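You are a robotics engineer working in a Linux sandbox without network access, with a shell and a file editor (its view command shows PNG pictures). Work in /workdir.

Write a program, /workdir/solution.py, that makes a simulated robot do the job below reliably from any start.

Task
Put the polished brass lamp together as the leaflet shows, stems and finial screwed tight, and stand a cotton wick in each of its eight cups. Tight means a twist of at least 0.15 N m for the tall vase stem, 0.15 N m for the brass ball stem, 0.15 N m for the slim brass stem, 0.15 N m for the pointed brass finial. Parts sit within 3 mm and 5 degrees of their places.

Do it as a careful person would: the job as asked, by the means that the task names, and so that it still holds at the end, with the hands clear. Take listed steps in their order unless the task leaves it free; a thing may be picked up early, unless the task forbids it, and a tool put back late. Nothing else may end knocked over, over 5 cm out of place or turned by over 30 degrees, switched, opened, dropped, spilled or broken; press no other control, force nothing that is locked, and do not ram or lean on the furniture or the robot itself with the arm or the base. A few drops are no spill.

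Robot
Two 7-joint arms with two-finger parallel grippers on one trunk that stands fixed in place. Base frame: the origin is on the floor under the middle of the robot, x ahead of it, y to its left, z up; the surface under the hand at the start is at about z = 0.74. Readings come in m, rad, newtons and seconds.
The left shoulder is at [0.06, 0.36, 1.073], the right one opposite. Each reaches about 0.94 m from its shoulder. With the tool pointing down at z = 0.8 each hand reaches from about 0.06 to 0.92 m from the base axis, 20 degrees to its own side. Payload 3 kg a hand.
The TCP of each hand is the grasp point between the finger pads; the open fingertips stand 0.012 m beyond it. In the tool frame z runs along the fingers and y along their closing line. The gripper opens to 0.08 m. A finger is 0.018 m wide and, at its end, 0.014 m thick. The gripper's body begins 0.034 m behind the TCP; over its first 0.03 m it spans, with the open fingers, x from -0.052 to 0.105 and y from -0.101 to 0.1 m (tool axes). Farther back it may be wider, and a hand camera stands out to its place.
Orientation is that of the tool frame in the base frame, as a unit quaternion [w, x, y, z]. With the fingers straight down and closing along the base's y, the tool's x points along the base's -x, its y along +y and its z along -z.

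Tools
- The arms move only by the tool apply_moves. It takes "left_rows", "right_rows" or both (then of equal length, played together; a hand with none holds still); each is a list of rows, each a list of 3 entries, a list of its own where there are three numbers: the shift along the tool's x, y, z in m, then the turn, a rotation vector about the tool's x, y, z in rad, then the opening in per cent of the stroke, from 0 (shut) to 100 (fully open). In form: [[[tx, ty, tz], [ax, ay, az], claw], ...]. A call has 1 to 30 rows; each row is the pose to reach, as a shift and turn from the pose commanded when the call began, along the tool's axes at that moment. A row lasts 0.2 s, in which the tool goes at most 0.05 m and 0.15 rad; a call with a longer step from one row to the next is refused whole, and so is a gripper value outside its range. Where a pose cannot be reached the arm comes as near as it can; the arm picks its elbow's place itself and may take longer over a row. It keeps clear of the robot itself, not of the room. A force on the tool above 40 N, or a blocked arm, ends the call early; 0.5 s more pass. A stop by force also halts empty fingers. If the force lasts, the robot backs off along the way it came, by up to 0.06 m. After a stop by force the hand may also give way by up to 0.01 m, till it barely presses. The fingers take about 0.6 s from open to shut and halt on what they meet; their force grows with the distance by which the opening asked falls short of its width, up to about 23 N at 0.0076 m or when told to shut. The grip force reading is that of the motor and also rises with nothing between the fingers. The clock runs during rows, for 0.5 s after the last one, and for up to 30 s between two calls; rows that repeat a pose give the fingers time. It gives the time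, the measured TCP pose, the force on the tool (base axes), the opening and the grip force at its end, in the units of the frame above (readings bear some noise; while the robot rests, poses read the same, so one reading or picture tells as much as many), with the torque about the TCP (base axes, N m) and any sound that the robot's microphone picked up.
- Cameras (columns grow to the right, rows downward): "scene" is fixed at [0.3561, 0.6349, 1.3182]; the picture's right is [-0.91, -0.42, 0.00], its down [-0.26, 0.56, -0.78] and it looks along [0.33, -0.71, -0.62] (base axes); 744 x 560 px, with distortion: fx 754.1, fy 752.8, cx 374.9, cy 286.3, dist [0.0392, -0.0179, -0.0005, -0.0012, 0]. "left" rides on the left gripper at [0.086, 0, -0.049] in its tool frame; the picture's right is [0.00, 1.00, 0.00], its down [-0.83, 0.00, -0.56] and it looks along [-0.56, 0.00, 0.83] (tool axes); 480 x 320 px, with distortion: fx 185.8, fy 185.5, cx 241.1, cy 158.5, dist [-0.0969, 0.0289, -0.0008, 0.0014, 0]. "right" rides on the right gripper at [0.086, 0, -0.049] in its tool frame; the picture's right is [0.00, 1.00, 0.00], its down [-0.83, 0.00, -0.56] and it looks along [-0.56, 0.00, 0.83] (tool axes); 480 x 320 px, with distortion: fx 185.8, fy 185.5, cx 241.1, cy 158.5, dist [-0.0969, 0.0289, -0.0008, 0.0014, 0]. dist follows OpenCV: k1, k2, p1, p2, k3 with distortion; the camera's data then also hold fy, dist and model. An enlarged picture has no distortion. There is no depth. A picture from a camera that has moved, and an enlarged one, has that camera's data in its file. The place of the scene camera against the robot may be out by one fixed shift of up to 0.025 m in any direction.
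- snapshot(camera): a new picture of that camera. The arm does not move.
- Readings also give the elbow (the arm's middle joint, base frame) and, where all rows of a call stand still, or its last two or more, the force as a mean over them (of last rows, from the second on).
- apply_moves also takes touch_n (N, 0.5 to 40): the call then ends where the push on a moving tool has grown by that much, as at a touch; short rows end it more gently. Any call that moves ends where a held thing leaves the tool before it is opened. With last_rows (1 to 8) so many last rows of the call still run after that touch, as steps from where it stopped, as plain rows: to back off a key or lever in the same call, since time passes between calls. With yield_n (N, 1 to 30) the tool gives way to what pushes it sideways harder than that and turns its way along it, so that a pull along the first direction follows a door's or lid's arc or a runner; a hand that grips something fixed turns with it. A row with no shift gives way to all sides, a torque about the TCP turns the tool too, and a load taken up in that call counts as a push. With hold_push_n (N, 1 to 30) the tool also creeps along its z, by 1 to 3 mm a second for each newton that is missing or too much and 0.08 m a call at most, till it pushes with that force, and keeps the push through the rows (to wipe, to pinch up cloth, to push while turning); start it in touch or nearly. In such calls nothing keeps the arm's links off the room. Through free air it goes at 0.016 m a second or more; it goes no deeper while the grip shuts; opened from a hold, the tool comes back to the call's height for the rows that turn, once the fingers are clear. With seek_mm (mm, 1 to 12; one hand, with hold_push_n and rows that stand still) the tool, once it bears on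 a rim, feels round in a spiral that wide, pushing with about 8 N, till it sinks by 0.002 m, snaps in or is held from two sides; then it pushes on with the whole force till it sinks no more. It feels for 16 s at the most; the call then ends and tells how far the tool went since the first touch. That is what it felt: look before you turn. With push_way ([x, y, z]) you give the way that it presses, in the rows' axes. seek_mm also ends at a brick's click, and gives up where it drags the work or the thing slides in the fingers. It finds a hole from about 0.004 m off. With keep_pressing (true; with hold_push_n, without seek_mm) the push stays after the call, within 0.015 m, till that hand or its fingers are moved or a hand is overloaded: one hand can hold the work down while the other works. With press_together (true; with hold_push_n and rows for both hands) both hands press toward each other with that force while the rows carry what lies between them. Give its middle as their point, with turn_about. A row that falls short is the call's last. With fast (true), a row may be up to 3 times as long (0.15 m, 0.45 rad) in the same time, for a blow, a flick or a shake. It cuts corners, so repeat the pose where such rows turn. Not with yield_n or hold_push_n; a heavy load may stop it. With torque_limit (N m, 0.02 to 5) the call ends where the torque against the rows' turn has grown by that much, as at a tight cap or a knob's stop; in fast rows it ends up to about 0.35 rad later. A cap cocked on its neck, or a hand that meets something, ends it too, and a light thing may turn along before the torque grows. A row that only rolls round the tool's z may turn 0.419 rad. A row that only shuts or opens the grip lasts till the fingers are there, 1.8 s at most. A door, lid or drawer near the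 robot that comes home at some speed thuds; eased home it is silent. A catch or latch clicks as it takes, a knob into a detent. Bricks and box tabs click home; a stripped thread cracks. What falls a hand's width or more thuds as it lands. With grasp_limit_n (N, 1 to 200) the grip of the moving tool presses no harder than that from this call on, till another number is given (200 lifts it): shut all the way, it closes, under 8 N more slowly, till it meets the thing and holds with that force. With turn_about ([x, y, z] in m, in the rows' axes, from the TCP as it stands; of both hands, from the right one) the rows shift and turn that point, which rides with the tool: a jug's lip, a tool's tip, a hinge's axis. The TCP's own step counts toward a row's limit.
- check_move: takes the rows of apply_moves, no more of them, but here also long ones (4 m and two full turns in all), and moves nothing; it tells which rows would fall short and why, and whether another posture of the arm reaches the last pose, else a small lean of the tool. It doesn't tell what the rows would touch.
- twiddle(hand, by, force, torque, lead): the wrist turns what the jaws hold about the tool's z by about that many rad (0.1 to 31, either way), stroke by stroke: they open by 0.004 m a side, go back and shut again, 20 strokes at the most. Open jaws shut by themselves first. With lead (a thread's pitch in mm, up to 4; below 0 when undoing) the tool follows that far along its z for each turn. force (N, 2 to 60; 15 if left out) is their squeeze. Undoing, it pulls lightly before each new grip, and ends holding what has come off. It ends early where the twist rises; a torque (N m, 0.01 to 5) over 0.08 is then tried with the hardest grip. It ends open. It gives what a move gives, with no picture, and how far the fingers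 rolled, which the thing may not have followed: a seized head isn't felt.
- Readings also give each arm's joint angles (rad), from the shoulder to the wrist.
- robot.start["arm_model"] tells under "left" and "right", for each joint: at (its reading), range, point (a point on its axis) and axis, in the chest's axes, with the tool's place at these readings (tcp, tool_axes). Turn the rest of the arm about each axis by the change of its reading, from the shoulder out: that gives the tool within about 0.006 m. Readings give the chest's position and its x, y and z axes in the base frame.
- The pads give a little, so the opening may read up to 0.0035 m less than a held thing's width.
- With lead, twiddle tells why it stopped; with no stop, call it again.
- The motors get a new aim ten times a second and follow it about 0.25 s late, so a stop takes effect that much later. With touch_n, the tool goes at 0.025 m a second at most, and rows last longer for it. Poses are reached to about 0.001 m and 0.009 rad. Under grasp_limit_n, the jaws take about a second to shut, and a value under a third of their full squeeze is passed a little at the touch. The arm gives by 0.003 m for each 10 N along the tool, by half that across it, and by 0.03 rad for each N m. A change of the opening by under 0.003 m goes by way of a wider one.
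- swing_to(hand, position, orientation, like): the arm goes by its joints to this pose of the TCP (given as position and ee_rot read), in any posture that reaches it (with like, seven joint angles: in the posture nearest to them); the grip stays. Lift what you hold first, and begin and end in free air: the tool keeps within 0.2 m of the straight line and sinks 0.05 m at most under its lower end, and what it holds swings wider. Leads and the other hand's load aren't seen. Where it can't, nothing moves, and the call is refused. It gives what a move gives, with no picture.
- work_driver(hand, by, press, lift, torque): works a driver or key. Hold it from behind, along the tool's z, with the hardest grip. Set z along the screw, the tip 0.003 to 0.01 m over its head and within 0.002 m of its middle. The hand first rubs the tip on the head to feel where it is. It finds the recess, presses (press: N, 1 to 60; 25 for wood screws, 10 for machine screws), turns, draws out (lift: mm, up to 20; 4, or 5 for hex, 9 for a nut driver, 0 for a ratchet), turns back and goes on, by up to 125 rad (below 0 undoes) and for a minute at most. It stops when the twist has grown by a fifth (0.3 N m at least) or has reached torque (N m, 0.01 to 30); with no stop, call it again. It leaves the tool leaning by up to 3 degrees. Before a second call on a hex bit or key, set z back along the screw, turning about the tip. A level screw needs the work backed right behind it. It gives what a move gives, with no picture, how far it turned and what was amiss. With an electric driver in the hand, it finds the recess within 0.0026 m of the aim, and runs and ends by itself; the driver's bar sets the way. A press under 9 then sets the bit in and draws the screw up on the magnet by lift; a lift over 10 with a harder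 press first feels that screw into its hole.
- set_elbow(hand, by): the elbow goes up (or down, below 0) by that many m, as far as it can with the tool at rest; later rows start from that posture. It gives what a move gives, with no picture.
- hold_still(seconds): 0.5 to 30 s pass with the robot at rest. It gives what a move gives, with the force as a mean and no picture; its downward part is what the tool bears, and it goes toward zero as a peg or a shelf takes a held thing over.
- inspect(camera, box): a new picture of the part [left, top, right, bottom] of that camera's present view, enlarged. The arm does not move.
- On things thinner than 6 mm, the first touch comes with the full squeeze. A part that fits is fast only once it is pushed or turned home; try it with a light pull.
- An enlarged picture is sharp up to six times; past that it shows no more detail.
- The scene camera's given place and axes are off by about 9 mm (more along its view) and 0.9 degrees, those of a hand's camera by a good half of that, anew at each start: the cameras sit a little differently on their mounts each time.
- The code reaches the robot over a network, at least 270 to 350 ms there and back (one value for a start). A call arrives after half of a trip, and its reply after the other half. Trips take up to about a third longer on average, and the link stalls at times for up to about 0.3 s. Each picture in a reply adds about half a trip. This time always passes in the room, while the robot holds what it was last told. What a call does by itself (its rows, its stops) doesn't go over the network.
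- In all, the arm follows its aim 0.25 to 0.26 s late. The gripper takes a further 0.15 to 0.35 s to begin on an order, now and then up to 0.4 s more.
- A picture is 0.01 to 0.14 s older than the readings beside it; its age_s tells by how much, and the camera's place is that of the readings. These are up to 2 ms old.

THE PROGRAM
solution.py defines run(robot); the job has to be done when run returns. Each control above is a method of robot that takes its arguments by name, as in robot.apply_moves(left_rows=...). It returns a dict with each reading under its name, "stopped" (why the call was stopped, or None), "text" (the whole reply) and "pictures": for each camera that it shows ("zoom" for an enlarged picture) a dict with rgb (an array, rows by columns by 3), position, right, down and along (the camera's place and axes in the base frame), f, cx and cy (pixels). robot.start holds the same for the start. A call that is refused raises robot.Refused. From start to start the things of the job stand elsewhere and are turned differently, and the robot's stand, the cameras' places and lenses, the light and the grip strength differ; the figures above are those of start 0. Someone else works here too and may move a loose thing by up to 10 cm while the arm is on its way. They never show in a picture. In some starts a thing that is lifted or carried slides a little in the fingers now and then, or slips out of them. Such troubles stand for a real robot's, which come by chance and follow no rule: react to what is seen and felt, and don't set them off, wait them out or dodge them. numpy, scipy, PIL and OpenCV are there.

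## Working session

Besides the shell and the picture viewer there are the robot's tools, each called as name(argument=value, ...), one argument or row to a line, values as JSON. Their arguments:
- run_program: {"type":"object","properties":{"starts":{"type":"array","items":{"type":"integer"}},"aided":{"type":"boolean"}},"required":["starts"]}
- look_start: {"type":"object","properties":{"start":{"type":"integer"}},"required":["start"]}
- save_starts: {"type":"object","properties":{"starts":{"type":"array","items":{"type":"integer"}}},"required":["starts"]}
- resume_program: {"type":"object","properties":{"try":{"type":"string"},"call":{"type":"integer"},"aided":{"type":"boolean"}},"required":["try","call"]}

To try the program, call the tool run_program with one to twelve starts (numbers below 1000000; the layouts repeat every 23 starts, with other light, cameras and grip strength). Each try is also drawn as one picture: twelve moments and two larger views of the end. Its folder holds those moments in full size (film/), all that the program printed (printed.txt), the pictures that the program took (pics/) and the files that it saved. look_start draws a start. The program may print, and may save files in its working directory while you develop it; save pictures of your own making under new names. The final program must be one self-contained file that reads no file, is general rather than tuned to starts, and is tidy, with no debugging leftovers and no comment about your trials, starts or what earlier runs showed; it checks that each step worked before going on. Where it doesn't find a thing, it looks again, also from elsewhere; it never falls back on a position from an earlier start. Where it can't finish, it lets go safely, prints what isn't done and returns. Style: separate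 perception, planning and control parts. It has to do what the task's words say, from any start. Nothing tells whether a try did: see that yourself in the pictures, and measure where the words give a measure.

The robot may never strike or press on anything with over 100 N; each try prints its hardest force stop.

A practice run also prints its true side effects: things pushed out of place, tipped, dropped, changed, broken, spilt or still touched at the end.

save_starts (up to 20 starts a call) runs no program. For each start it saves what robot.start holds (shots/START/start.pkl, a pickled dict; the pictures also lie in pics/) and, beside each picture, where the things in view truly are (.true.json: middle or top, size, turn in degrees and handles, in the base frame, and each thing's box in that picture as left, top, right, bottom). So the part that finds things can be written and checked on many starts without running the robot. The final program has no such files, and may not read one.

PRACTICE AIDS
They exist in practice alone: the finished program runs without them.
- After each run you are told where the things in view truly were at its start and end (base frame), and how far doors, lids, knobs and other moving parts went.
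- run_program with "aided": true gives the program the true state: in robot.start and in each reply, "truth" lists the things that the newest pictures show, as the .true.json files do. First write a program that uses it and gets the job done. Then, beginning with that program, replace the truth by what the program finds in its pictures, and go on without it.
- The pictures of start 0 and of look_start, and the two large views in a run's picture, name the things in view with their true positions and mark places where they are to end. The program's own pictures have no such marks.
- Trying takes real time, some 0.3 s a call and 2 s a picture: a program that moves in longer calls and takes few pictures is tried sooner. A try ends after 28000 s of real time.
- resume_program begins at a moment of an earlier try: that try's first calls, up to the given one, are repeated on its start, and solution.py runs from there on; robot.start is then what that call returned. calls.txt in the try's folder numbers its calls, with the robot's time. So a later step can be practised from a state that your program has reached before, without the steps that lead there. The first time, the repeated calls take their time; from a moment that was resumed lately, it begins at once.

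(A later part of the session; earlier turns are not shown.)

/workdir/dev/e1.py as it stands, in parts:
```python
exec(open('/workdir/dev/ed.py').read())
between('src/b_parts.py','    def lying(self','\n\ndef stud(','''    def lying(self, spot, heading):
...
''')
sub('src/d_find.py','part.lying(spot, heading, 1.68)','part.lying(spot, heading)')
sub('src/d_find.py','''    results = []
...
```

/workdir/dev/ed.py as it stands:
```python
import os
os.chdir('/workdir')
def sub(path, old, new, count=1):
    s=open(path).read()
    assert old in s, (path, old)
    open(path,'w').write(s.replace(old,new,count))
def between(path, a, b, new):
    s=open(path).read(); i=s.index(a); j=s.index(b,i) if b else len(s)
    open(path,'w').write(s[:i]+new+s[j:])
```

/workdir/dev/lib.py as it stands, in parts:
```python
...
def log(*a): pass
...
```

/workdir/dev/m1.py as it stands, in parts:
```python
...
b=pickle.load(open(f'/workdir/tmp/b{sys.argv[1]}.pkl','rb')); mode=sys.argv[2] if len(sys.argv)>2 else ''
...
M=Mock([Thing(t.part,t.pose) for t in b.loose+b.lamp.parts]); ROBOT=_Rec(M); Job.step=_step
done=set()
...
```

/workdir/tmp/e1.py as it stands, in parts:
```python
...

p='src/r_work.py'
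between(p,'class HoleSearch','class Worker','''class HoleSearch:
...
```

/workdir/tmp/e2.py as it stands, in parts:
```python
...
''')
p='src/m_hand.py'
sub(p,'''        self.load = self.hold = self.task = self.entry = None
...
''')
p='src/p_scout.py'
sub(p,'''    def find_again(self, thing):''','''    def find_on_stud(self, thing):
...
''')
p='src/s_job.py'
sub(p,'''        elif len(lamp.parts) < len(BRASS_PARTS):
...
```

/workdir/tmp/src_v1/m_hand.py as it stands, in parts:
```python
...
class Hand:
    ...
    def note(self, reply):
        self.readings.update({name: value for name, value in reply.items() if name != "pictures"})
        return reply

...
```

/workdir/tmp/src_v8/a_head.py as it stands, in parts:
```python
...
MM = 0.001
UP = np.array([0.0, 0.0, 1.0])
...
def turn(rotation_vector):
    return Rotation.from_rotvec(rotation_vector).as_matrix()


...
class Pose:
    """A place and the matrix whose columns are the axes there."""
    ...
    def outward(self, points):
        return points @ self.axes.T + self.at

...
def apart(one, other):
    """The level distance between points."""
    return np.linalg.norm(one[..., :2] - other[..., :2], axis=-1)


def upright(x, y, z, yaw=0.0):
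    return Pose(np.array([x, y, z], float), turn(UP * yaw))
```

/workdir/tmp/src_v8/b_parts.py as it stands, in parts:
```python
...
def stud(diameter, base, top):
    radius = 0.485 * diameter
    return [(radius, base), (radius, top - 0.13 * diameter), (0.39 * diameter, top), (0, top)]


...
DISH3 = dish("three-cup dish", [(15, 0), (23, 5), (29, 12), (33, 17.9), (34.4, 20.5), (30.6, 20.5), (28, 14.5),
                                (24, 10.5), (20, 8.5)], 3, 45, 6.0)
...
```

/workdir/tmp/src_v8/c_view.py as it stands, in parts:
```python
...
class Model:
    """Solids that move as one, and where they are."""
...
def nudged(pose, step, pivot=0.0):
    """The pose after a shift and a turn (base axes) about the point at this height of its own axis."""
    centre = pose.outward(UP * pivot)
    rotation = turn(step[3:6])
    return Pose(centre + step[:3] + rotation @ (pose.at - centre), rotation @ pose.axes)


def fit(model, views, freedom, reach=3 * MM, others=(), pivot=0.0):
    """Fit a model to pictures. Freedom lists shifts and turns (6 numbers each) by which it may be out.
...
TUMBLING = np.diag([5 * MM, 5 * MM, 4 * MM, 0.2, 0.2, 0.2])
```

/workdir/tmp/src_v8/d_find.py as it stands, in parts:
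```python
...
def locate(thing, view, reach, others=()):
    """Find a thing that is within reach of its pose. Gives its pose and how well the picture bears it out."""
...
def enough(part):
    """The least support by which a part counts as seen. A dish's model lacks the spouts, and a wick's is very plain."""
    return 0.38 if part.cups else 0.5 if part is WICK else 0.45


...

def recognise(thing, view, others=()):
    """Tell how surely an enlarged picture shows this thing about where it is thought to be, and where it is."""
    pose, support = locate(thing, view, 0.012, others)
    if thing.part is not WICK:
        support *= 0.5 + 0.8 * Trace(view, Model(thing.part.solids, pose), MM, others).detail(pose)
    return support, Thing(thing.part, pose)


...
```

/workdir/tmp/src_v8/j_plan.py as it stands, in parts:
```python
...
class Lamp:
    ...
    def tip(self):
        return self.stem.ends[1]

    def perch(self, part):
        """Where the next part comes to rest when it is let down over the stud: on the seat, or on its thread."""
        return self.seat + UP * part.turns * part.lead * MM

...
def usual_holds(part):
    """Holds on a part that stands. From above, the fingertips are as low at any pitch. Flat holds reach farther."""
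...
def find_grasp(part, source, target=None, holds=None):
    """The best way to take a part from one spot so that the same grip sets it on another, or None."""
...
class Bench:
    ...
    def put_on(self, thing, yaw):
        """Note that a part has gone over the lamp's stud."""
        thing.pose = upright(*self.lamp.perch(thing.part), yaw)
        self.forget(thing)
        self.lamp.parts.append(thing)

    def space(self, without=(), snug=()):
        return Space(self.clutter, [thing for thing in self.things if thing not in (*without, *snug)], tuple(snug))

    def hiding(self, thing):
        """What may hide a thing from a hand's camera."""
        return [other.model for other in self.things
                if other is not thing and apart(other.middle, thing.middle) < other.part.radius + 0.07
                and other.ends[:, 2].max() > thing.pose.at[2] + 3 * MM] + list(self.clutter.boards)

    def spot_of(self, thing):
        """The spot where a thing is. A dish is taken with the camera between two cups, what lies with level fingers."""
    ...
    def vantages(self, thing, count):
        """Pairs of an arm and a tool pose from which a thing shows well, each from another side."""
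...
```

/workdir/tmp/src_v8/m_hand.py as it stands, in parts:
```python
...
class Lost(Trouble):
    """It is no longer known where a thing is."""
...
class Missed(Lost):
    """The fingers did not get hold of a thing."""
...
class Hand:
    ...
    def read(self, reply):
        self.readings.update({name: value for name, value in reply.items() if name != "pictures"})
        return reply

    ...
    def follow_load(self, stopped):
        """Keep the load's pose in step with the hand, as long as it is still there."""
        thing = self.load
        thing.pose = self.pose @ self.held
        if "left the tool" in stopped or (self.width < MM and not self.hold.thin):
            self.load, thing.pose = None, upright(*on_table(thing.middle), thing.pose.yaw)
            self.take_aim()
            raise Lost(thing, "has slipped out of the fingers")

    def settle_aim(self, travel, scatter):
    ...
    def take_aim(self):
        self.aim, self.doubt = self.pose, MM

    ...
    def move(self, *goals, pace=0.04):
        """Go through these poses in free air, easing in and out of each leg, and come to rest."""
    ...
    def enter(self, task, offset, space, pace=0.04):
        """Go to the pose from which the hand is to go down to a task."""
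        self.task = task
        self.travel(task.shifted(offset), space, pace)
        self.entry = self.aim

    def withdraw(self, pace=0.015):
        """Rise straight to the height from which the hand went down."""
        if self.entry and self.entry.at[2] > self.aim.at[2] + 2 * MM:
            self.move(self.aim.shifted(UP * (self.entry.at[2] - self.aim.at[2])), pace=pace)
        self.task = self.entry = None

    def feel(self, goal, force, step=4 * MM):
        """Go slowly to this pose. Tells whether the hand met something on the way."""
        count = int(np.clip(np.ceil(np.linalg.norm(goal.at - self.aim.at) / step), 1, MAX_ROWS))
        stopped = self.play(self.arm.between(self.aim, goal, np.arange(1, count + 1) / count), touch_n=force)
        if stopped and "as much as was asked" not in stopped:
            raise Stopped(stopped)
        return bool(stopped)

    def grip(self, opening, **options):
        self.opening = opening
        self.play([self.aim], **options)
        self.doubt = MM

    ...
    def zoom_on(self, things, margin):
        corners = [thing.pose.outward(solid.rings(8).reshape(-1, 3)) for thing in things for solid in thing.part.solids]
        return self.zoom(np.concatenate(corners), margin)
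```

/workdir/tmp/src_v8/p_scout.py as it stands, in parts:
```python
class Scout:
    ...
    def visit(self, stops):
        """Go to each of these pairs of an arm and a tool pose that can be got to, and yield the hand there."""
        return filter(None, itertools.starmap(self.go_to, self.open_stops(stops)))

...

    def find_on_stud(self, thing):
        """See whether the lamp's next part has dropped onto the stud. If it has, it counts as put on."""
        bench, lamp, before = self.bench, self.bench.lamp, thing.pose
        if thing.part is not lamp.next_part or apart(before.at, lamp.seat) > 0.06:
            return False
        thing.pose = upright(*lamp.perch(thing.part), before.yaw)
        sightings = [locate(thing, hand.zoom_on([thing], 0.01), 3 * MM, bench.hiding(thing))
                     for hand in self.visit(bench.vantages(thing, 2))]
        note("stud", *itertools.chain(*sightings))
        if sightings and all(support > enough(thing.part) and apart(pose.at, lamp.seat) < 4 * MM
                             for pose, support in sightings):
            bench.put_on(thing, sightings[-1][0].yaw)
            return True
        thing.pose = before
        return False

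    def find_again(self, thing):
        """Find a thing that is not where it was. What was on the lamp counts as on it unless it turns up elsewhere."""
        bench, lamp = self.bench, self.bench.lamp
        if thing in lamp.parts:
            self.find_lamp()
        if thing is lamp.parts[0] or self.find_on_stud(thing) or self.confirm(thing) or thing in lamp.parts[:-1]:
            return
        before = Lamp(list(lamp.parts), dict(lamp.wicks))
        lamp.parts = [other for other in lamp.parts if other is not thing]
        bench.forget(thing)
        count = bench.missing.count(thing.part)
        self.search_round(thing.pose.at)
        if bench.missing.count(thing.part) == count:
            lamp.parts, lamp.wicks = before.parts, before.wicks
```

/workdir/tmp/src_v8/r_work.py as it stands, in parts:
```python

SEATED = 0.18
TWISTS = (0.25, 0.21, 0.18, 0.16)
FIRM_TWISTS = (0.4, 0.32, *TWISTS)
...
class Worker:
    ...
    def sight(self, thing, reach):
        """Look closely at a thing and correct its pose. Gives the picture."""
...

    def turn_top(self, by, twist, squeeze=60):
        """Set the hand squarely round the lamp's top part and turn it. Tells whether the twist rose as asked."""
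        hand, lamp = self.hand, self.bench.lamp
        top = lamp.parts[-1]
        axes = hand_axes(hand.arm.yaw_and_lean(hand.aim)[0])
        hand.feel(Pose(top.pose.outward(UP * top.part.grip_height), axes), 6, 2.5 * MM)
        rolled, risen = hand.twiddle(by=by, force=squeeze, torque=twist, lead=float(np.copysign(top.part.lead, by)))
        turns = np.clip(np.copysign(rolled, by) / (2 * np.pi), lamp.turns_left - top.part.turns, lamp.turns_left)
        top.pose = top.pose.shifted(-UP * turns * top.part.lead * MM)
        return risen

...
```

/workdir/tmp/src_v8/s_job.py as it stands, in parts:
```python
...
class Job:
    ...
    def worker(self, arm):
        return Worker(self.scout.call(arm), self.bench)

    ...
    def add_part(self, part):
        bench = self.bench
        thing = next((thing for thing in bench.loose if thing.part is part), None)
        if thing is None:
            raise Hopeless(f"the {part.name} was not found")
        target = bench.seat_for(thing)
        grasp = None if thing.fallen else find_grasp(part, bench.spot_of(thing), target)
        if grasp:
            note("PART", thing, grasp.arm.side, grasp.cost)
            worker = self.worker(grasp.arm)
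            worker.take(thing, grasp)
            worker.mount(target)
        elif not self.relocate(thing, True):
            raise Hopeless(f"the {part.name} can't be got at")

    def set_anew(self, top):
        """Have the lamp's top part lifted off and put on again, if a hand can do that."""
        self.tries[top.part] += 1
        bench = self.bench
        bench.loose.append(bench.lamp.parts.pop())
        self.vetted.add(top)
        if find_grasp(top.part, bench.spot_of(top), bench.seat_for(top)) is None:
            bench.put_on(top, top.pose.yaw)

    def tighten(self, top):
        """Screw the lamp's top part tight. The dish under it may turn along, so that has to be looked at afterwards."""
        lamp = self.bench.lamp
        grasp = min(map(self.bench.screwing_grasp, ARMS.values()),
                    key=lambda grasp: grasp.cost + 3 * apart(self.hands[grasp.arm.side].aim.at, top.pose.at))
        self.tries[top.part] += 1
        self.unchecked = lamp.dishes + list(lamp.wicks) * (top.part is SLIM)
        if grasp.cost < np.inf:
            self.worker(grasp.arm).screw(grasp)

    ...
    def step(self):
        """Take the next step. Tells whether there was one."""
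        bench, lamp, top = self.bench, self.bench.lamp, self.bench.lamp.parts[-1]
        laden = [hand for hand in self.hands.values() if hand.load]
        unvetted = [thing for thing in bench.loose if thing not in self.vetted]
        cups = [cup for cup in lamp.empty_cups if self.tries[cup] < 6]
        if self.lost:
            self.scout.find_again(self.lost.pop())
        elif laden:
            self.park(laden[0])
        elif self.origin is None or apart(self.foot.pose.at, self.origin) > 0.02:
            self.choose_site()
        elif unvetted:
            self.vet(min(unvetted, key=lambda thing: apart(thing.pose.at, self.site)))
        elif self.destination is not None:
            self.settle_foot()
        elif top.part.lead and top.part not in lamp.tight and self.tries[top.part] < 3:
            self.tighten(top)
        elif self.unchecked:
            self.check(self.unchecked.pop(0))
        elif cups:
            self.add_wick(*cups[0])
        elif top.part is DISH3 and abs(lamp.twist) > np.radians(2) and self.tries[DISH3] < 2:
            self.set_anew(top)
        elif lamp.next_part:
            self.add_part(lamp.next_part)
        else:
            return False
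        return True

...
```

View /workdir/tmp/sheet.png

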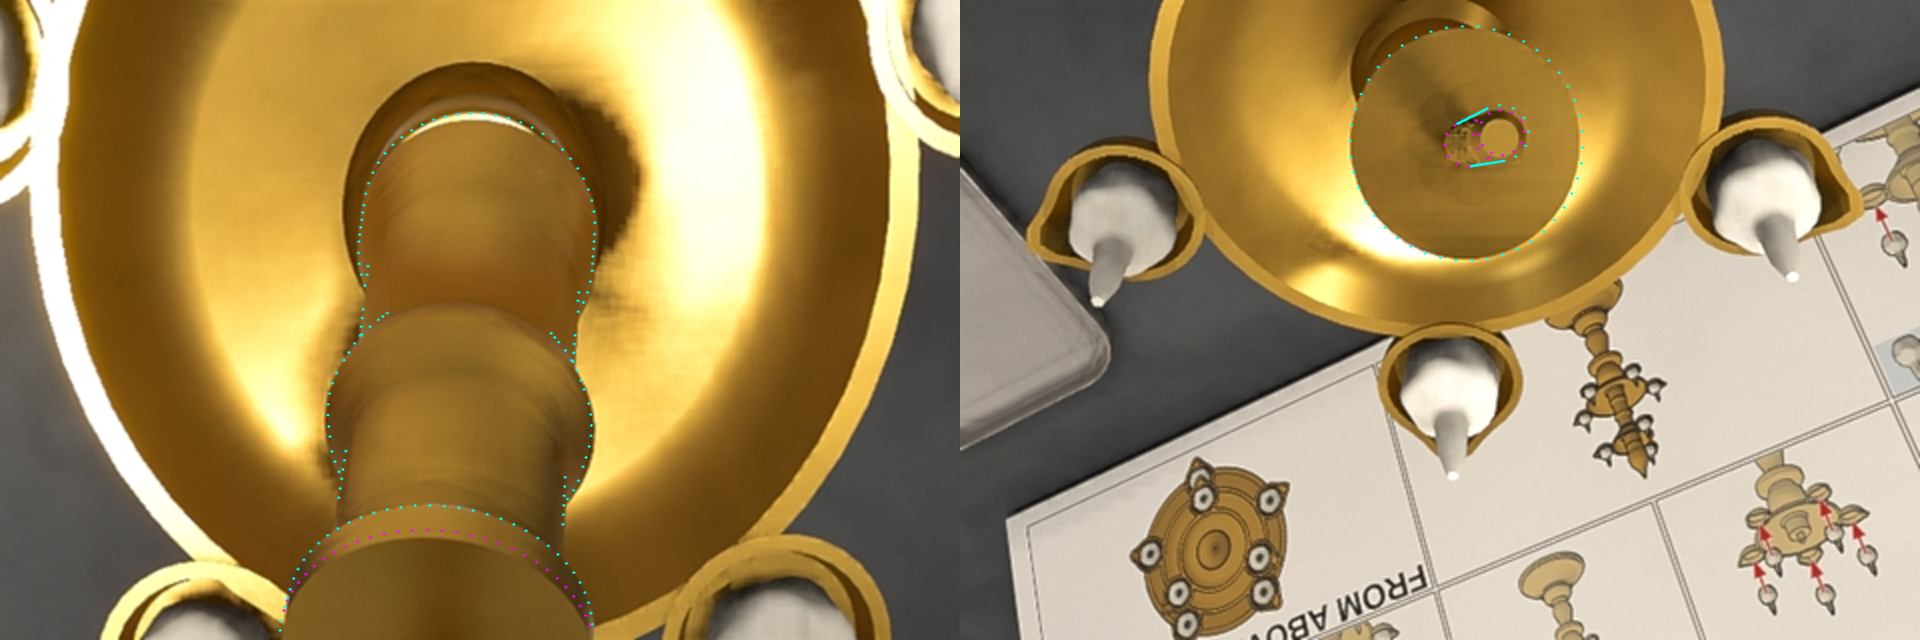

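```bash
cd /workdir; python - <<'EOF'
exec(open('/workdir/dev/ed.py').read())
sub('src/m_hand.py','''        """Keep the load's pose in step with the hand, as long as it is still there."""
''','''        """Keep the load's pose in step with the hand. If it is gone, open the fingers, lest they seize a stud."""
''')
sub('src/m_hand.py','''            self.take_aim()
            raise Lost(thing, "has slipped''','''            self.take_aim()
            self.grip(self.hold.gap)
            raise Lost(thing, "has slipped''')
sub('src/d_find.py','''def recognise(thing''','''def fit_askew(thing, tip, views):
    """Fit a part that may hang askew on a stud's tip, from its upright pose there. Gives its pose and the support."""
    pivot = tip[2] - thing.pose.at[2]
    steps = [np.array([0, 0, 5 * MM, np.cos(way), np.sin(way), 0]) * lean
             for lean in np.arange(0.07, 0.72, 0.07) for way in np.arange(0, 2 * np.pi, 0.07 / lean)]
    starts = [Model(thing.part.solids, nudged(thing.pose, step, pivot)) for step in steps]
    return max((fit(start, views, TUMBLING / 2, 4 * MM, pivot=pivot) for start in starts), key=lambda result: result[1])


def recognise(thing''')
between('src/p_scout.py','    def find_on_stud','    def find_again','''    def find_on_stud(self, thing):
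        """See whether the lamp's next part has dropped onto the stud. If it stands straight, it counts as put on."""
        bench, lamp, before = self.bench, self.bench.lamp, thing.pose
        if thing.part is not lamp.next_part or apart(before.at, lamp.seat) > 0.06:
            return False
        thing.pose = upright(*lamp.perch(thing.part), before.yaw)
        views = [hand.zoom_on([thing], 0.015) for hand in self.visit(bench.vantages(thing, 2))]
        sightings = [locate(thing, view, 3 * MM, bench.hiding(thing)) for view in views]
        note("stud", *itertools.chain(*sightings))
        if views and all(support > enough(thing.part) and apart(pose.at, lamp.seat) < 4 * MM
                         for pose, support in sightings):
            bench.put_on(thing, sightings[-1][0].yaw)
            return True
        pose, support = fit_askew(thing, lamp.tip, views) if thing.part.lead and len(views) > 1 else (before, 0.0)
        note("askew", pose, support)
        askew = support > enough(thing.part) + 0.15
        thing.pose = pose if askew else before
        return askew

''')
between('src/s_job.py','    def set_anew','    def tighten','''    def align(self, dish):
        """Have the upper dish turned to its place while it is still loose, if a hand can do that."""
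        self.tries[dish.part] += 1
        grasp = find_grasp(dish.part, replace(self.bench.spot_of(dish), lift=0.07), holds=usual_holds(dish.part)[:1])
        if grasp:
            self.worker(grasp.arm).align(grasp)

''')
sub('src/s_job.py','''abs(lamp.twist) > np.radians(2) and self.tries[DISH3] < 2:
            self.set_anew(top)''','''abs(lamp.twist) > ALIGNED and self.tries[DISH3] < 2:
            self.align(top)''')
sub('src/r_work.py','''SEATED = 0.18
''','''ALIGNED = np.radians(1.5)
SEATED = 0.18
''')
sub('src/r_work.py','''    def turn_top(''','''    def align(self, grasp):
        """Turn the upper dish on its seat till one of its cups is over one of the lower dish.

        A hub may roll a little between the fingers till it sits well, so it is taken each time just as it was left.
        """
        hand, lamp, axes = self.hand, self.bench.lamp, grasp.pose.axes
        dish = lamp.parts[-1]
        hand.opening = grasp.hold.gap
        hand.enter(grasp.pose, UP * grasp.lift, self.bench.space())
        self.sight(dish, 4 * MM)
        for _ in range(3):
            note("twist", np.degrees(lamp.twist))
            if abs(lamp.twist) < ALIGNED:
                break
            hub = dish.pose.outward(UP * dish.part.grip_height)
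            if hand.feel(Pose(hub, axes), 6) and hand.pose.at[2] > hub[2] + 3 * MM:
                raise Missed(dish, "could not be got at")
            hand.grip(0, grasp_limit_n=200)
            axes = turn(-UP * lamp.twist) @ axes
            hand.move(Pose(hand.aim.at, axes))
            hand.grip(grasp.hold.gap)
            hand.move(Pose(hub + UP * grasp.lift, axes), pace=0.015)
            self.sight(dish, 4 * MM)
        hand.withdraw()

    def turn_top(''')
EOF
cat dev/m1.py | head -150; cat dev/build.sh
```

```text
exec(open('/workdir/dev/lib.py').read())
b=pickle.load(open(f'/workdir/tmp/b{sys.argv[1]}.pkl','rb')); mode=sys.argv[2] if len(sys.argv)>2 else ''
os.makedirs(f'/workdir/tmp/mock{mode}',exist_ok=True); os.chdir(f'/workdir/tmp/mock{mode}')
exec(open('/workdir/dev/hook.py').read()); exec(open('/workdir/dev/mock.py').read())
M=Mock([Thing(t.part,t.pose) for t in b.loose+b.lamp.parts]); ROBOT=_Rec(M); Job.step=_step
done=set()
def dropper(s,k):
    if s.hold[k] and s.hold[k][0].pose.at[2]>.84:
        t=s.hold[k][0]
        if t.part in (VASE,BALL,SLIM,FINIAL,WICK,RING) and t.part not in done:
            done.add(t.part); s.hold[k]=None; s.w[k]=0
            spot=on_table(t.pose.at)+s.rng.normal(0,.012,3)*(1,1,0)
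            t.pose=t.part.lying(spot,s.rng.uniform(0,6.28)) if t.part.balance else Pose(spot); log('MOCK: drop',t.part.name,t.pose.at)
            return 'the held thing left the tool'
def mover(s,k):
    for t in s.things:
        if not s.hold[k] and t.part in (FOOT,COLLAR,DISH5,WICK) and t.part not in done and t.pose.at[2]<.745 and np.linalg.norm(t.pose.at+UP*t.part.grip_height-s.pose(k).at)<.06:
            for _ in range(200):
                a=s.rng.uniform(0,6.28); p=t.pose.at+.09*np.array([np.cos(a),np.sin(a),0])
                if all(o is t or apart(o.pose.at,p)>o.part.radius+t.part.radius+.01 for o in s.things) and b.clutter.bare_within(p)>t.part.radius:
                    done.add(t.part); t.pose=upright(*p,t.pose.yaw+.3); log('MOCK: moved',t.part.name,p); break
M.events={'drop':[dropper],'move':[mover]}.get(mode,[])
job=Job(ROBOT); job.bench=job.scout.bench=b
for h in job.hands.values(): h.camera.margin=.0025
try: job.build()
except Hopeless as e: print('HOPELESS',e)
job.stand_clear(); print('done',M.t,ROBOT.n,job.undone())
#!/bin/bash
# build.sh [extra dev files]: dev build with the recorder; build.sh final: the clean file
cd /workdir
if [ "$1" = final ]; then cat src/*.py | grep -vE '^\s*note\(' > solution.py; else cat src/*.py "$@" dev/hook.py > solution.py; fi
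python -m py_compile solution.py && wc -l solution.py
```

```bash
cd /workdir; python - <<'EOF'
exec(open('/workdir/dev/ed.py').read())
sub('src/r_work.py','''            hand.grip(0, grasp_limit_n=200)
            axes = turn(-UP * lamp.twist) @ axes
            hand.move(Pose(hand.aim.at, axes))
            hand.grip(grasp.hold.gap)
''','''            hand.grip(0, grasp_limit_n=200)
            axes = turn(-UP * lamp.twist) @ axes
            try:
                hand.move(Pose(hand.aim.at, axes))
            finally:
                hand.grip(grasp.hold.gap)
''')
sub('src/s_job.py','lift=0.07','lift=0.08')
EOF
cat dev/mock.py; cat src/h_arm.py | sed -n 95,150p; ls tmp/b*.pkl | tr '\n' ' '
```

```text
# crude kinematic stand-in for the robot, to catch logic errors offline
import copy
class Mock:
    class Refused(Exception): pass
    def __init__(s,things,seed=0):
        s.rng=np.random.default_rng(seed); s.things=things; s.t=0; s.truth=None
        s.cmd={k:ARMS[k].rest for k in SIDES}; s.err={k:np.zeros(3) for k in SIDES}; s.w={k:.08 for k in SIDES}; s.hold={k:None for k in SIDES}
        s.cam=Pose(np.array([.086,0,-.049]),Rotation.from_matrix(np.array([[0,1,0],[-.83,0,-.56],[-.56,0,.83]]).T).as_matrix())
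        s.start=s.reply(); s.events=[]
    def pose(s,k): return s.cmd[k].shifted(s.err[k])
    def reply(s,stopped=None,**x):
        r=dict(time=s.t,stopped=stopped,text=stopped or '',pictures={},**x)
        for k in SIDES:
            p=s.pose(k); q=Rotation.from_matrix(p.axes).as_quat()
            r.update({k+'_position':p.at.round(4).tolist(),k+'_ee_rot':[q[3],*q[:3]],k+'_grip_width':round(s.w[k],4),k+'_grip_force':20. if s.hold[k] else 0.,k+'_joint angles':[0]*7,k+'_ft_force':[0,0,0],k+'_ft_torque':[0,0,0],k+'_elbow':ARMS[k].joints(*stacked([p]))[1][0].tolist()})
        return r
    def floor(s,t):
        z=TABLE_Z+t.pose.at[2]-min(t.pose.outward(o.rings(24).reshape(-1,3))[:,2].min() for o in t.part.solids)
        for o in s.things:
            if o is t or any(h and h[0] is o for h in s.hold.values()) or o.pose.at[2]>t.pose.at[2]-.003: continue
            d=apart(o.pose.at,t.pose.at)
            if t.part is WICK:
                for c in o.part.cups:
                    if apart(o.pose.outward(np.array(c)),t.pose.at)<.003: z=max(z,o.pose.at[2]+c[2])
            elif d<.02:
                z=max(z,o.pose.at[2]+o.part.seat+t.part.lead*.001*(t.part.turns-getattr(t,'turns',0)))
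                if (o.part.lead or o.part is FOOT) and d>.001 and t.pose.at[2]>o.pose.at[2]+o.part.height-.0015: z=max(z,o.pose.at[2]+o.part.height)
        return z
    def apply_moves(s,left_rows=None,right_rows=None,touch_n=None,**o):
        k='left' if left_rows else 'right'; rows=left_rows or right_rows; a=s.cmd[k]; stop=None
        if len(rows)>30: raise s.Refused('too many rows')
        P=[a]+[a@Pose(np.array(r[0]),turn(r[1])) for r in rows]
        for p,q in zip(P,P[1:]):
            if np.linalg.norm(p.at-q.at)>.05 or np.linalg.norm(Rotation.from_matrix(p.axes.T@q.axes).as_rotvec())>.15: raise s.Refused('step too long')
        if np.linalg.norm(P[-1].at-a.at)>.003 and not touch_n: s.err[k]=s.rng.normal(0,.0004,3)
        for p in P[1:]:
            s.cmd[k]=p; s.t+=.2
            if s.hold[k]:
                t,h=s.hold[k]; t.pose=s.pose(k)@h; z=s.floor(t)
                if t.pose.at[2]<z-(.0003 if touch_n else .004):
                    s.cmd[k]=p.shifted(UP*(z-t.pose.at[2])); t.pose=s.pose(k)@h
                    stop='the push grew by as much as was asked' if touch_n else 'force passed its limit at 40 N'; break
        want=rows[-1][2]*.0008; p=s.pose(k)
        if s.hold[k] and want>s.w[k]+.002:
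            t=s.hold[k][0]; s.hold[k]=None; z=s.floor(t)
            if t.pose.at[2]-z>.004 or t.pose.tilt>.5: log('MOCK: dropped',t.part.name,t.pose.at[2]-z,t.pose.tilt)
            t.pose=upright(*t.pose.at[:2],s.floor(Thing(t.part,upright(*t.pose.at))) if t.pose.at[2]-z>.03 else z,t.pose.yaw)
        if not s.hold[k]:
            was=s.w[k]; s.w[k]=want
            for t in s.things:
                h=np.clip(t.pose.inward(p.at)[2],0,t.part.height+.012); g=p.inward(t.pose.outward(UP*h))
                down=.012 if t.pose.tilt<.3 else .009; wd=t.part.width_between(min(h-down+(0 if h<.026 or t.part is not WICK else .007),t.part.height-.003),h+.009) if not t.part.cups else t.part.grip_width
                if t.part is FOOT: wd=.012
                if want<wd<was+.003 and abs(g[0])<.012 and abs(g[2])<.014 and abs(g[1])<.008:
                    t.pose=t.pose.shifted(-g[1]*p.axes[:,1]); hh=p.inverse()@t.pose
                    if wd<.01 and t.pose.tilt<.3:
                        a=hh.axes[:,2]; b=unit(a*(1,0,1)); hh=nudged(hh,np.r_[0,0,0,np.cross(a,b)],.028)
                    s.hold[k]=(t,hh); s.w[k]=wd-.001; break
        for e in s.events: stop=e(s,k) or stop
        s.t+=1; return s.reply(stop)
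    def twiddle(s,hand,by,torque=1,**o):
        p=s.pose(hand); s.hold[hand]=None
        t=min((t for t in s.things if t.part.lead),key=lambda t:np.linalg.norm(t.pose.outward(UP*t.part.grip_height)-p.at))
        had=getattr(t,'turns',0); t.turns=np.clip(had+by/2/np.pi,0,t.part.turns); d=(t.turns-had)*t.part.lead*.001
        t.pose=t.pose.shifted(-UP*d); s.cmd[hand]=s.cmd[hand].shifted(-UP*d); s.w[hand]=t.part.grip_width+.016; s.t+=20*(t.turns-had)+8
        ok=t.turns==t.part.turns and torque<.23
        return s.reply('the twist at the wrist rose to the torque asked for' if ok else None,**{'fingers rolled':(t.turns-had)*2*np.pi if ok else by,'strokes':10})
    def set_elbow(s,**o): return s.reply()
    def hold_still(s,**o): return s.reply()
    def picture(s,k,box):
        c=s.pose(k)@s.cam; z=480/(box[2]-box[0])
        pic=dict(position=c.at,right=c.axes[:,0],down=c.axes[:,1],along=c.axes[:,2],f=186*z,cx=(240-box[0])*z,cy=(160-box[1])*z,rgb=np.full((320,480,3),70,np.uint8))
        v=View(pic,Camera()); Q=[]
        for t in s.things:
            if v.pose.inward(t.middle)[2]<.03: continue
            for o in t.part.solids:
                R=t.pose.outward(o.rings(24)); px=np.round(v.project(R)*8).astype(np.int32)
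                if (px.max((0,1))<0).any() or (px.min((0,1))>(3840,2560)).any(): continue
                for i in range(len(R)-1):
                    col=np.array((235,235,230) if t.part is WICK else (190,140,40))*(.75+.25*o.normals[i,1])
                    for j in range(24):
                        Q.append((-np.linalg.norm((R[i,j]+R[i+1,j-1])/2-c.at),np.array([px[i,j],px[i,j-1],px[i+1,j-1],px[i+1,j]]),col.tolist()))
        for _,q,col in sorted(Q,key=lambda x:x[0]): cv2.fillConvexPoly(pic['rgb'],q,col,shift=3)
        s.t+=.5; return pic
    def snapshot(s,camera): return dict(s.reply(),pictures={camera:s.picture(camera,[0,0,480,320])})
    def inspect(s,camera,box): return dict(s.reply(),pictures={'zoom':s.picture(camera,box)})
        roll = np.arctan2((axes[:, :, 0] * hinge).sum(1), (axes[:, :, 1] * hinge).sum(1))
        return np.linalg.norm(wrist - self.shoulder, axis=1), bend, wrap(0.785 * self.sign - roll)

    def ease(self, poses):
        """How far within its limits the arm is at these tool poses, as a length. Below 0 is out of reach."""
        span, bend, roll = self.posture(poses)
        return np.min([0.6 * (0.713 - span), span - 0.225, 0.1 * (2.7 - abs(roll)), 0.03 * (bend + 0.2),
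                       [pose.at[1] * self.sign + 0.18 for pose in poses]], axis=0)

    def flips(self, poses):
        """Tell whether the wrist would have to spin round on its way through these poses."""
        return abs(np.diff(self.posture(poses)[2])).max() > 0.45

    def link_balls(self, at, axes):
        """Centres of balls along the forearm, for these tool poses."""
        wrist, elbow, hinge = self.joints(at, axes)
        return wrist[:, None] + self.FOREARM[:, :1] * (elbow - wrist)[:, None] + self.FOREARM[:, 1:2] * hinge[:, None]

    def bearing(self, point):
        return np.arctan2(*(point - self.shoulder)[1::-1])

    def yaw_and_lean(self, pose):
        """Split a tool pose's turn into a yaw within the wrist's range and a lean."""
        level = Pose(pose.at, pose.axes @ FINGERS_DOWN)
        rough = self.bearing(pose.at) - 0.785 * self.sign + self.posture([pose])[2][0]
        yaw = rough + wrap(level.yaw - rough)
        return yaw, Rotation.from_matrix(turn(-UP * yaw) @ level.axes).as_rotvec()

    def turning(self, start, goal):
        """The yaw and the lean of one tool pose, and how they change on the way to another."""
        (yaw, lean), (last_yaw, last_lean) = self.yaw_and_lean(start), self.yaw_and_lean(goal)
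        swing = last_yaw - yaw
        return yaw, lean, wrap(swing) if abs(wrap(swing)) < 0.8 else swing, last_lean - lean

    def between(self, start, goal, shares):
        """Poses at these shares of the way from one tool pose to another."""
        yaw, lean, swing, tip = self.turning(start, goal)
        shares = np.reshape(shares, (-1, 1))
        axes = turn(UP * (yaw + shares * swing)) @ turn(lean + shares * tip) @ FINGERS_DOWN
        return [Pose(*pair) for pair in zip(start.at + shares * (goal.at - start.at), axes)]

    def steps(self, start, goal, pace):
        """How many rows a move takes."""
        _, lean, swing, tip = self.turning(start, goal)
        most_lean = np.linalg.norm([lean, lean + tip], axis=1).max()
        angle = np.hypot(swing, np.linalg.norm(tip) + 0.4 * abs(swing) * most_lean)
        return int(np.ceil(max(np.linalg.norm(goal.at - start.at) / pace, angle / 0.135, 1)))

    def legs(self, start, goal, pace):
        """Rows for a straight move that eases in and out, as lists short enough for one call each."""
        count = self.steps(start, goal, pace)
        if count > MAX_ROWS - 6:
            middle = self.between(start, goal, 0.5)[0]
            return self.legs(start, middle, pace) + self.legs(middle, goal, pace)
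        speeds = np.r_[0.5, np.ones(count - 1), 0.45, 0.15]
        return [self.between(start, goal, np.cumsum(speeds) / speeds.sum())]
tmp/b0.pkl tmp/b1.pkl tmp/b10.pkl tmp/b11.pkl tmp/b16.pkl tmp/b18.pkl tmp/b2.pkl tmp/b3.pkl tmp/b4.pkl tmp/b5.pkl tmp/b6.pkl tmp/b7.pkl tmp/b8.pkl tmp/b9.pkl 
```

```bash
cd /workdir; python - <<'EOF'
exec(open('/workdir/dev/ed.py').read())
sub('dev/m1.py',"M.events={","""def askew(s,k):
    if s.hold[k]:
        t=s.hold[k][0]; lamp=b.lamp
        if t.part.lead and t.part not in done and apart(t.pose.at,lamp.tip)<.003 and abs(t.pose.at[2]-lamp.tip[2]+.002)<.003:
            done.add(t.part); s.hold[k]=None; s.w[k]=0; a=s.rng.uniform(0,6.28); lean=s.rng.choice([.2,.4,.52])
            t.pose=nudged(upright(*lamp.perch(t.part)),np.array([0,0,.005,np.cos(a),np.sin(a),0])*lean,.007); log('MOCK: askew',t.part.name,lean,t.pose.axes[:,2])
            return 'the held thing left the tool'
    for t in s.things:
        if not s.hold[k] and t.part is DISH3 and t.part not in done and t.pose.at[2]>.9:
            done.add(t.part); t.pose=upright(*t.pose.at,t.pose.yaw-.08); log('MOCK: dish rolled')
M.rng=np.random.default_rng(int(sys.argv[1]))
M.events={'askew':[askew],'askew2':[askew],""")
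EOF
(timeout 400 python dev/m1.py 6 askew > tmp/o1.txt 2>&1 &) ; timeout 400 python dev/m1.py 3 askew2 > tmp/o2.txt 2>&1; sleep 5; tail -n 20 tmp/o1.txt tmp/o2.txt; grep -hE "MOCK|askew|twist|TROUBLE|SHIFT|PART" tmp/mockaskew*/log.txt | cut -c1-200
```

```text
==> tmp/o1.txt <==

==> tmp/o2.txt <==
Setback: the tall vase stem has slipped out of the fingers.
The tall vase stem is tight at 0.21 N m.
Setback: the ball stem has slipped out of the fingers.
Setback: the ball stem did not come between the fingers.
Setback: the ball stem did not come between the fingers.
The ball stem is tight at 0.21 N m.
Setback: the slim stem has slipped out of the fingers.
The slim stem is 1 mm off its place in the fingers.
The slim stem is tight at 0.21 N m.
Setback: the finial has slipped out of the fingers.
The finial is tight at 0.21 N m.
done 2069.9000000001424 754 []
> SHIFT cotton_wick[740.1 -88.6 744. ] right 0 0.0185 0.4368 [ 620. -250.  740.]
> SHIFT cotton_wick[759.7   8.6 744. ] left 0.2 0.0185 1.107 [590. 190. 740.]
> PART bell_collar[492.6  91.9 740. ] left 0.606
> PART tall_vase_stem[431.2 -95.4 740. ] left 0.3876
MOCK: askew tall vase stem 0.2 [-0.1758 -0.0925  0.9801]
> TROUBLE Lost the tall vase stem has slipped out of the fingers
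> askew P[618.4 -26.2 811.4][  3.5 -10.9  19.7] 0.7404
> PART tall_vase_stem[618.4 -26.2 811.4] right 0.3927
#106 298s twidd r n0 [0.6176, -0.0271, 0.867] F [0, 0, 0] w 0.048 0.0 {'hand': 'right', 'by': 9, 'force': 60, 'torque': 0.18, 'lead': 1.75} ['the twist at the wrist rose to the torque asked for']
#110 317s twidd r n0 [0.6176, -0.0271, 0.867] F [0, 0, 0] w 0.048 0.0 {'hand': 'right', 'by': 1, 'force': 60, 'torque': 0.21, 'lead': 1.75} ['the twist at the wrist rose to the torque asked for']
> PART flat_ring[ 477.9 -182.1  740. ] right 0.4103
> PART ball_stem[ 596.2 -144.3  740. ] right 0.3948
MOCK: askew ball stem 0.52 [-0.3407  0.3617  0.8678]
> TROUBLE Lost the ball stem has slipped out of the fingers
> askew P[619.9 -29.7 892.2][-20.1 -22.2  -8.8] 0.8698
> SHIFT ball_stem[619.9 -29.7 892.2] right -0.8 0.043 0.6742 [ 530. -230.  740.]
> TROUBLE Missed the ball stem did not come between the fingers
> askew P[619.9 -29.7 892.2][-20.3 -22.   -7.8] 0.88
> SHIFT ball_stem[619.9 -29.7 892.2] right -0.8 0.043 0.7064 [ 530. -230.  740.]
> PART ball_stem[ 530.  -230.1  740. ] right 0.3486
#210 608s twidd r n0 [0.6177, -0.0275, 0.931] F [0, 0, 0] w 0.048 0.0 {'hand': 'right', 'by': 9, 'force': 60, 'torque': 0.18, 'lead': 1.5} ['the twist at the wrist rose to the torque asked for']
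#214 627s twidd r n0 [0.6178, -0.0275, 0.931] F [0, 0, 0] w 0.048 0.0 {'hand': 'right', 'by': 1, 'force': 60, 'torque': 0.21, 'lead': 1.5} ['the twist at the wrist rose to the torque asked for']
> PART five-cup_dish[696.8 259.6 740. ] left 0.4065
> PART slim_stem[563.7 117.4 740. ] left 0.732
MOCK: askew slim stem 0.4 [0.179  0.3458 0.9211]
> TROUBLE Lost the slim stem has slipped out of the fingers
> askew P[616.4 -29.8 958.4][-18.4  14.1  20.3] 0.7519
> SHIFT slim_stem[616.4 -29.8 958.4] left -0.95 0.027 1.205 [ 450. -170.  740.]
> TROUBLE Lost the slim stem is not where it was
> askew P[616.4 -29.8 958.5][-18.3  14.1  20.4] 0.7584
> SHIFT slim_stem[616.4 -29.8 958.5] left -0.95 0.027 1.205 [ 450. -170.  740.]
> TROUBLE Lost the slim stem is not where it was
> askew P[616.4 -29.8 958.5][-18.3  14.1  20.2] 0.7679
> SHIFT slim_stem[616.4 -29.8 958.5] left -0.95 0.027 1.205 [ 450. -170.  740.]
> TROUBLE Lost the slim stem is not where it was
> askew P[616.4 -29.8 958.5][-18.3  14.1  20.3] 0.7545
> SHIFT slim_stem[616.4 -29.8 958.5] left -0.95 0.027 1.205 [ 450. -170.  740.]
> TROUBLE Lost the slim stem is not where it was
> SHIFT cotton_wick[539.7  34.1 740. ] left 0 0.0185 0.4996 [570. 120. 740.]
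> SHIFT finial[599.3  48.  740. ] left 0 0.03 0.3718 [630. 140. 740.]
> SHIFT cotton_wick[ 780. -119.  744.] right 0 0.0185 0.9918 [ 720. -240.  740.]
> SHIFT cotton_wick[ 797.4 -151.8  740. ] right 0 0.0185 1.1 [ 570. -300.  740.]
> SHIFT cotton_wick[ 765.9 -301.5  744. ] right 0.55 0.0185 2.558 [ 520. -300.  740.]
> SHIFT cotton_wick[858.2 -14.7 744. ] left -0.75 0.0185 2.967 [720. 210. 740.]
> SHIFT lamp_foot[730.5  81.  740. ] left 0 0.012 0.4164 [500. -90. 740.]
> PART bell_collar[618.2 -52.2 740. ] right 0.4014
> PART tall_vase_stem[ 528.2 -188.7  740. ] right 0.3344
MOCK: askew tall vase stem 0.2 [-0.0785  0.1825  0.9801]
> TROUBLE Lost the tall vase stem has slipped out of the fingers
> askew P[500.3 -91.3 811.5][-10.2  -5.4  -9.7] 0.7611
> PART tall_vase_stem[500.3 -91.3 811.5] left 0.3902
#194 502s twidd l n0 [0.5007, -0.0901, 0.867] F [0, 0, 0] w 0.048 0.0 {'hand': 'left', 'by': 9, 'force': 60, 'torque': 0.18, 'lead': 1.75} ['the twist at the wrist rose to the torque asked for']
#198 520s twidd l n0 [0.5007, -0.0901, 0.867] F [0, 0, 0] w 0.048 0.0 {'hand': 'left', 'by': 1, 'force': 60, 'torque': 0.21, 'lead': 1.75} ['the twist at the wrist rose to the torque asked for']
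> PART flat_ring[ 716.4 -123.9  740. ] right 0.3667
> PART ball_stem[ 665.  -209.4  740. ] right 0.3496
MOCK: askew ball stem 0.52 [-0.4709 -0.1585  0.8678]
> TROUBLE Lost the ball stem has slipped out of the fingers
> askew P[503.8 -89.1 892.2][  4.1 -29.8  20.8] 0.8386
> SHIFT ball_stem[503.8 -89.1 892.2] right -0.8 0.043 0.7434 [ 710. -160.  740.]
> TROUBLE Missed the ball stem did not come between the fingers
> askew P[503.8 -89.1 892.2][  4.1 -29.8  21.1] 0.8383
> SHIFT ball_stem[503.8 -89.1 892.2] left -0.8 0.043 1.091 [ 710. -160.  740.]
> TROUBLE Missed the ball stem did not come between the fingers
> askew P[503.8 -89.1 892.2][  4.3 -29.8  20.3] 0.8356
> SHIFT ball_stem[503.8 -89.1 892.2] left -0.8 0.043 1.16 [ 710. -160.  740.]
> PART ball_stem[ 710. -160.  740.] right 0.3651
#322 885s twidd r n0 [0.5005, -0.0903, 0.931] F [0, 0, 0] w 0.048 0.0 {'hand': 'right', 'by': 9, 'force': 60, 'torque': 0.18, 'lead': 1.5} ['the twist at the wrist rose to the torque asked for']
#326 903s twidd r n0 [0.5005, -0.0903, 0.931] F [0, 0, 0] w 0.048 0.0 {'hand': 'right', 'by': 1, 'force': 60, 'torque': 0.21, 'lead': 1.5} ['the twist at the wrist rose to the torque asked for']
> PART five-cup_dish[842.4 258.2 740. ] left 1.126
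> PART slim_stem[824.1 383.6 740. ] left 0.4269
MOCK: askew slim stem 0.4 [ 0.0097 -0.3893  0.9211]
> TROUBLE Lost the slim stem has slipped out of the fingers
> askew P[500.3 -87.8 958.5][ 21.2  10.6 -49.2] 0.726
> SHIFT slim_stem[500.3 -87.8 958.5] left 0.8 0.027 1.79 [640.  80. 740.]
> PART slim_stem[640.8  78.4 740. ] left 0.3945
#521 1387s twidd l n0 [0.5006, -0.0906, 1.02] F [0, 0, 0] w 0.046 0.0 {'hand': 'left', 'by': 9, 'force': 60, 'torque': 0.18, 'lead': 1.25} ['the twist at the wrist rose to the torque asked for']
#529 1423s twidd l n0 [0.5006, -0.0906, 1.02] F [0, 0, 0] w 0.046 0.0 {'hand': 'left', 'by': 1, 'force': 60, 'torque': 0.21, 'lead': 1.25} ['the twist at the wrist rose to the torque asked for']
> PART three-cup_dish[480.2 210.4 740. ] left 0.3752
MOCK: dish rolled
> twist -4.676
> twist 0.01829
> PART finial[630.  139.9 740. ] left 0.3802
MOCK: askew finial 0.52 [-0.4272 -0.2538  0.8678]
> TROUBLE Lost the finial has slipped out of the fingers
> askew P[ 504.3  -88.8 1051.8][ 20.4 -22.8 -21.5] 0.818
> SHIFT finial[ 504.3  -88.8 1051.8] left -0.8 0.0305 0.7018 [640.  80. 740.]
> PART finial[639.9  80.  740. ] left 0.815
#651 1840s twidd l n0 [0.5011, -0.0904, 1.074] F [0, 0, 0] w 0.046 0.0 {'hand': 'left', 'by': 9, 'force': 15, 'torque': 0.18, 'lead': 1.0} ['the twist at the wrist rose to the torque asked for']
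#655 1858s twidd l n0 [0.5011, -0.0904, 1.074] F [0, 0, 0] w 0.046 0.0 {'hand': 'left', 'by': 1, 'force': 60, 'torque': 0.21, 'lead': 1.0} ['the twist at the wrist rose to the torque asked for']
```

```bash
cd /workdir; tail -n 8 tmp/o1.txt; python - <<'EOF'
exec(open('/workdir/dev/ed.py').read())
sub('src/s_job.py','''        grasp = None if thing.fallen else find_grasp(part, bench.spot_of(thing), target)''','''        grasp = find_grasp(part, bench.spot_of(thing), target) if thing.pose.tilt < 0.75 else None''')
EOF
pkill -f m1.py; (timeout 400 python dev/m1.py 6 askew > tmp/o1.txt 2>&1 &) ; timeout 400 python dev/m1.py 3 askew2 > tmp/o2.txt 2>&1; sleep 8; tail -n 20 tmp/o1.txt tmp/o2.txt; grep -hE "MOCK|> askew|> twist|TROUBLE|SHIFT|PART" tmp/mockaskew*/log.txt | cut -c1-200
```

```text
Setback: the slim stem has slipped out of the fingers.
Setback: the slim stem is not where it was.
Setback: the slim stem is not where it was.
Setback: the slim stem is not where it was.
Setback: the slim stem is not where it was.
Setback: the slim stem is not where it was.
HOPELESS DEV: loop the slim stem is not where it was
done 1157.1000000000724 433 ['the slim stem is not on the lamp', 'the three-cup dish is not on the lamp', 'the finial is not on the lamp', '3 of the cups have no wick']
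==> tmp/o1.txt <==
Setback: the tall vase stem has slipped out of the fingers.
The tall vase stem is tight at 0.21 N m.
Setback: the ball stem has slipped out of the fingers.
The ball stem is tight at 0.21 N m.
Setback: the slim stem has slipped out of the fingers.
The slim stem is tight at 0.21 N m.
Setback: the finial has slipped out of the fingers.
The finial is tight at 0.21 N m.
done 1688.1000000001147 593 []

==> tmp/o2.txt <==
Setback: the tall vase stem has slipped out of the fingers.
The tall vase stem is tight at 0.21 N m.
Setback: the ball stem has slipped out of the fingers.
The ball stem is tight at 0.21 N m.
Setback: the slim stem has slipped out of the fingers.
The slim stem is tight at 0.21 N m.
Setback: the finial has slipped out of the fingers.
The finial is tight at 0.21 N m.
done 1858.0000000001255 673 []
> SHIFT cotton_wick[740.1 -88.6 744. ] right 0 0.0185 0.4368 [ 620. -250.  740.]
> SHIFT cotton_wick[759.7   8.6 744. ] left 0.2 0.0185 1.107 [590. 190. 740.]
> PART bell_collar[492.6  91.9 740. ] left 0.606
> PART tall_vase_stem[431.2 -95.4 740. ] left 0.3876
MOCK: askew tall vase stem 0.2 [-0.1758 -0.0925  0.9801]
> TROUBLE Lost the tall vase stem has slipped out of the fingers
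> askew P[618.4 -26.2 811.4][  3.5 -10.9  19.7] 0.7404
> PART tall_vase_stem[618.4 -26.2 811.4] right 0.3927
> PART flat_ring[ 477.9 -182.1  740. ] right 0.4103
> PART ball_stem[ 596.2 -144.3  740. ] right 0.3948
MOCK: askew ball stem 0.52 [-0.3407  0.3617  0.8678]
> TROUBLE Lost the ball stem has slipped out of the fingers
> askew P[619.9 -29.7 892.2][-20.1 -22.2  -8.8] 0.8698
> PART ball_stem[619.9 -29.7 892.2] right 0.5315
> PART five-cup_dish[696.8 259.6 740. ] left 0.4061
> PART slim_stem[563.7 117.4 740. ] left 0.7319
MOCK: askew slim stem 0.2 [ 0.0212 -0.1975  0.9801]
> TROUBLE Lost the slim stem has slipped out of the fingers
> askew P[617.3 -25.6 957.1][11.5 -0.7 19.7] 0.689
> PART slim_stem[617.3 -25.6 957.1] right 0.3912
> PART three-cup_dish[387.7 300.4 740. ] left 0.5802
MOCK: dish rolled
> twist -4.567
> twist 0.009258
> PART finial[518.9 220.1 740. ] left 0.3584
MOCK: askew finial 0.2 [-0.1793  0.0856  0.9801]
> TROUBLE Lost the finial has slipped out of the fingers
> askew P[ 618.7  -27.4 1049.3][ -4.1 -10.7 -10.3] 0.6532
> PART finial[ 618.7  -27.4 1049.3] right 0.3934
> SHIFT cotton_wick[539.7  34.1 740. ] left 0 0.0185 0.4996 [570. 120. 740.]
> SHIFT finial[599.3  48.  740. ] left 0 0.03 0.3718 [630. 140. 740.]
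> SHIFT cotton_wick[ 780. -119.  744.] right 0 0.0185 0.9918 [ 720. -240.  740.]
> SHIFT cotton_wick[ 797.4 -151.8  740. ] right 0 0.0185 1.1 [ 570. -300.  740.]
> SHIFT cotton_wick[ 765.9 -301.5  744. ] right 0.55 0.0185 2.558 [ 520. -300.  740.]
> SHIFT cotton_wick[858.2 -14.7 744. ] left -0.75 0.0185 2.967 [720. 210. 740.]
> SHIFT lamp_foot[730.5  81.  740. ] left 0 0.012 0.4164 [500. -90. 740.]
> PART bell_collar[618.2 -52.2 740. ] right 0.4014
> PART tall_vase_stem[ 528.2 -188.7  740. ] right 0.3344
MOCK: askew tall vase stem 0.2 [-0.0785  0.1825  0.9801]
> TROUBLE Lost the tall vase stem has slipped out of the fingers
> askew P[500.3 -91.3 811.5][-10.2  -5.4  -9.7] 0.7611
> PART tall_vase_stem[500.3 -91.3 811.5] left 0.3902
> PART flat_ring[ 716.4 -123.9  740. ] right 0.3667
> PART ball_stem[ 665.  -209.4  740. ] right 0.3496
MOCK: askew ball stem 0.52 [-0.4709 -0.1585  0.8678]
> TROUBLE Lost the ball stem has slipped out of the fingers
> askew P[503.8 -89.1 892.2][  4.1 -29.8  20.8] 0.8386
> PART ball_stem[503.8 -89.1 892.2] left 0.4765
> PART five-cup_dish[842.4 258.2 740. ] left 1.126
> PART slim_stem[824.1 383.6 740. ] left 0.4269
MOCK: askew slim stem 0.2 [-0.1902 -0.0573  0.9801]
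> TROUBLE Lost the slim stem has slipped out of the fingers
> askew P[502.  -89.6 956.6][  7.7  -8.6 -49.8] 0.6423
> PART slim_stem[502.  -89.6 956.6] left 0.389
> PART three-cup_dish[480.2 210.4 740. ] left 0.3752
MOCK: dish rolled
> twist -4.657
> twist 0.04207
> PART finial[630.  139.9 740. ] left 0.3799
MOCK: askew finial 0.52 [ 0.243  -0.4334  0.8678]
> TROUBLE Lost the finial has slipped out of the fingers
> askew P[ 498.8  -87.  1051.7][ 23.3  19.  -19.4] 0.822
> PART finial[ 498.8  -87.  1051.7] right 0.4367
```

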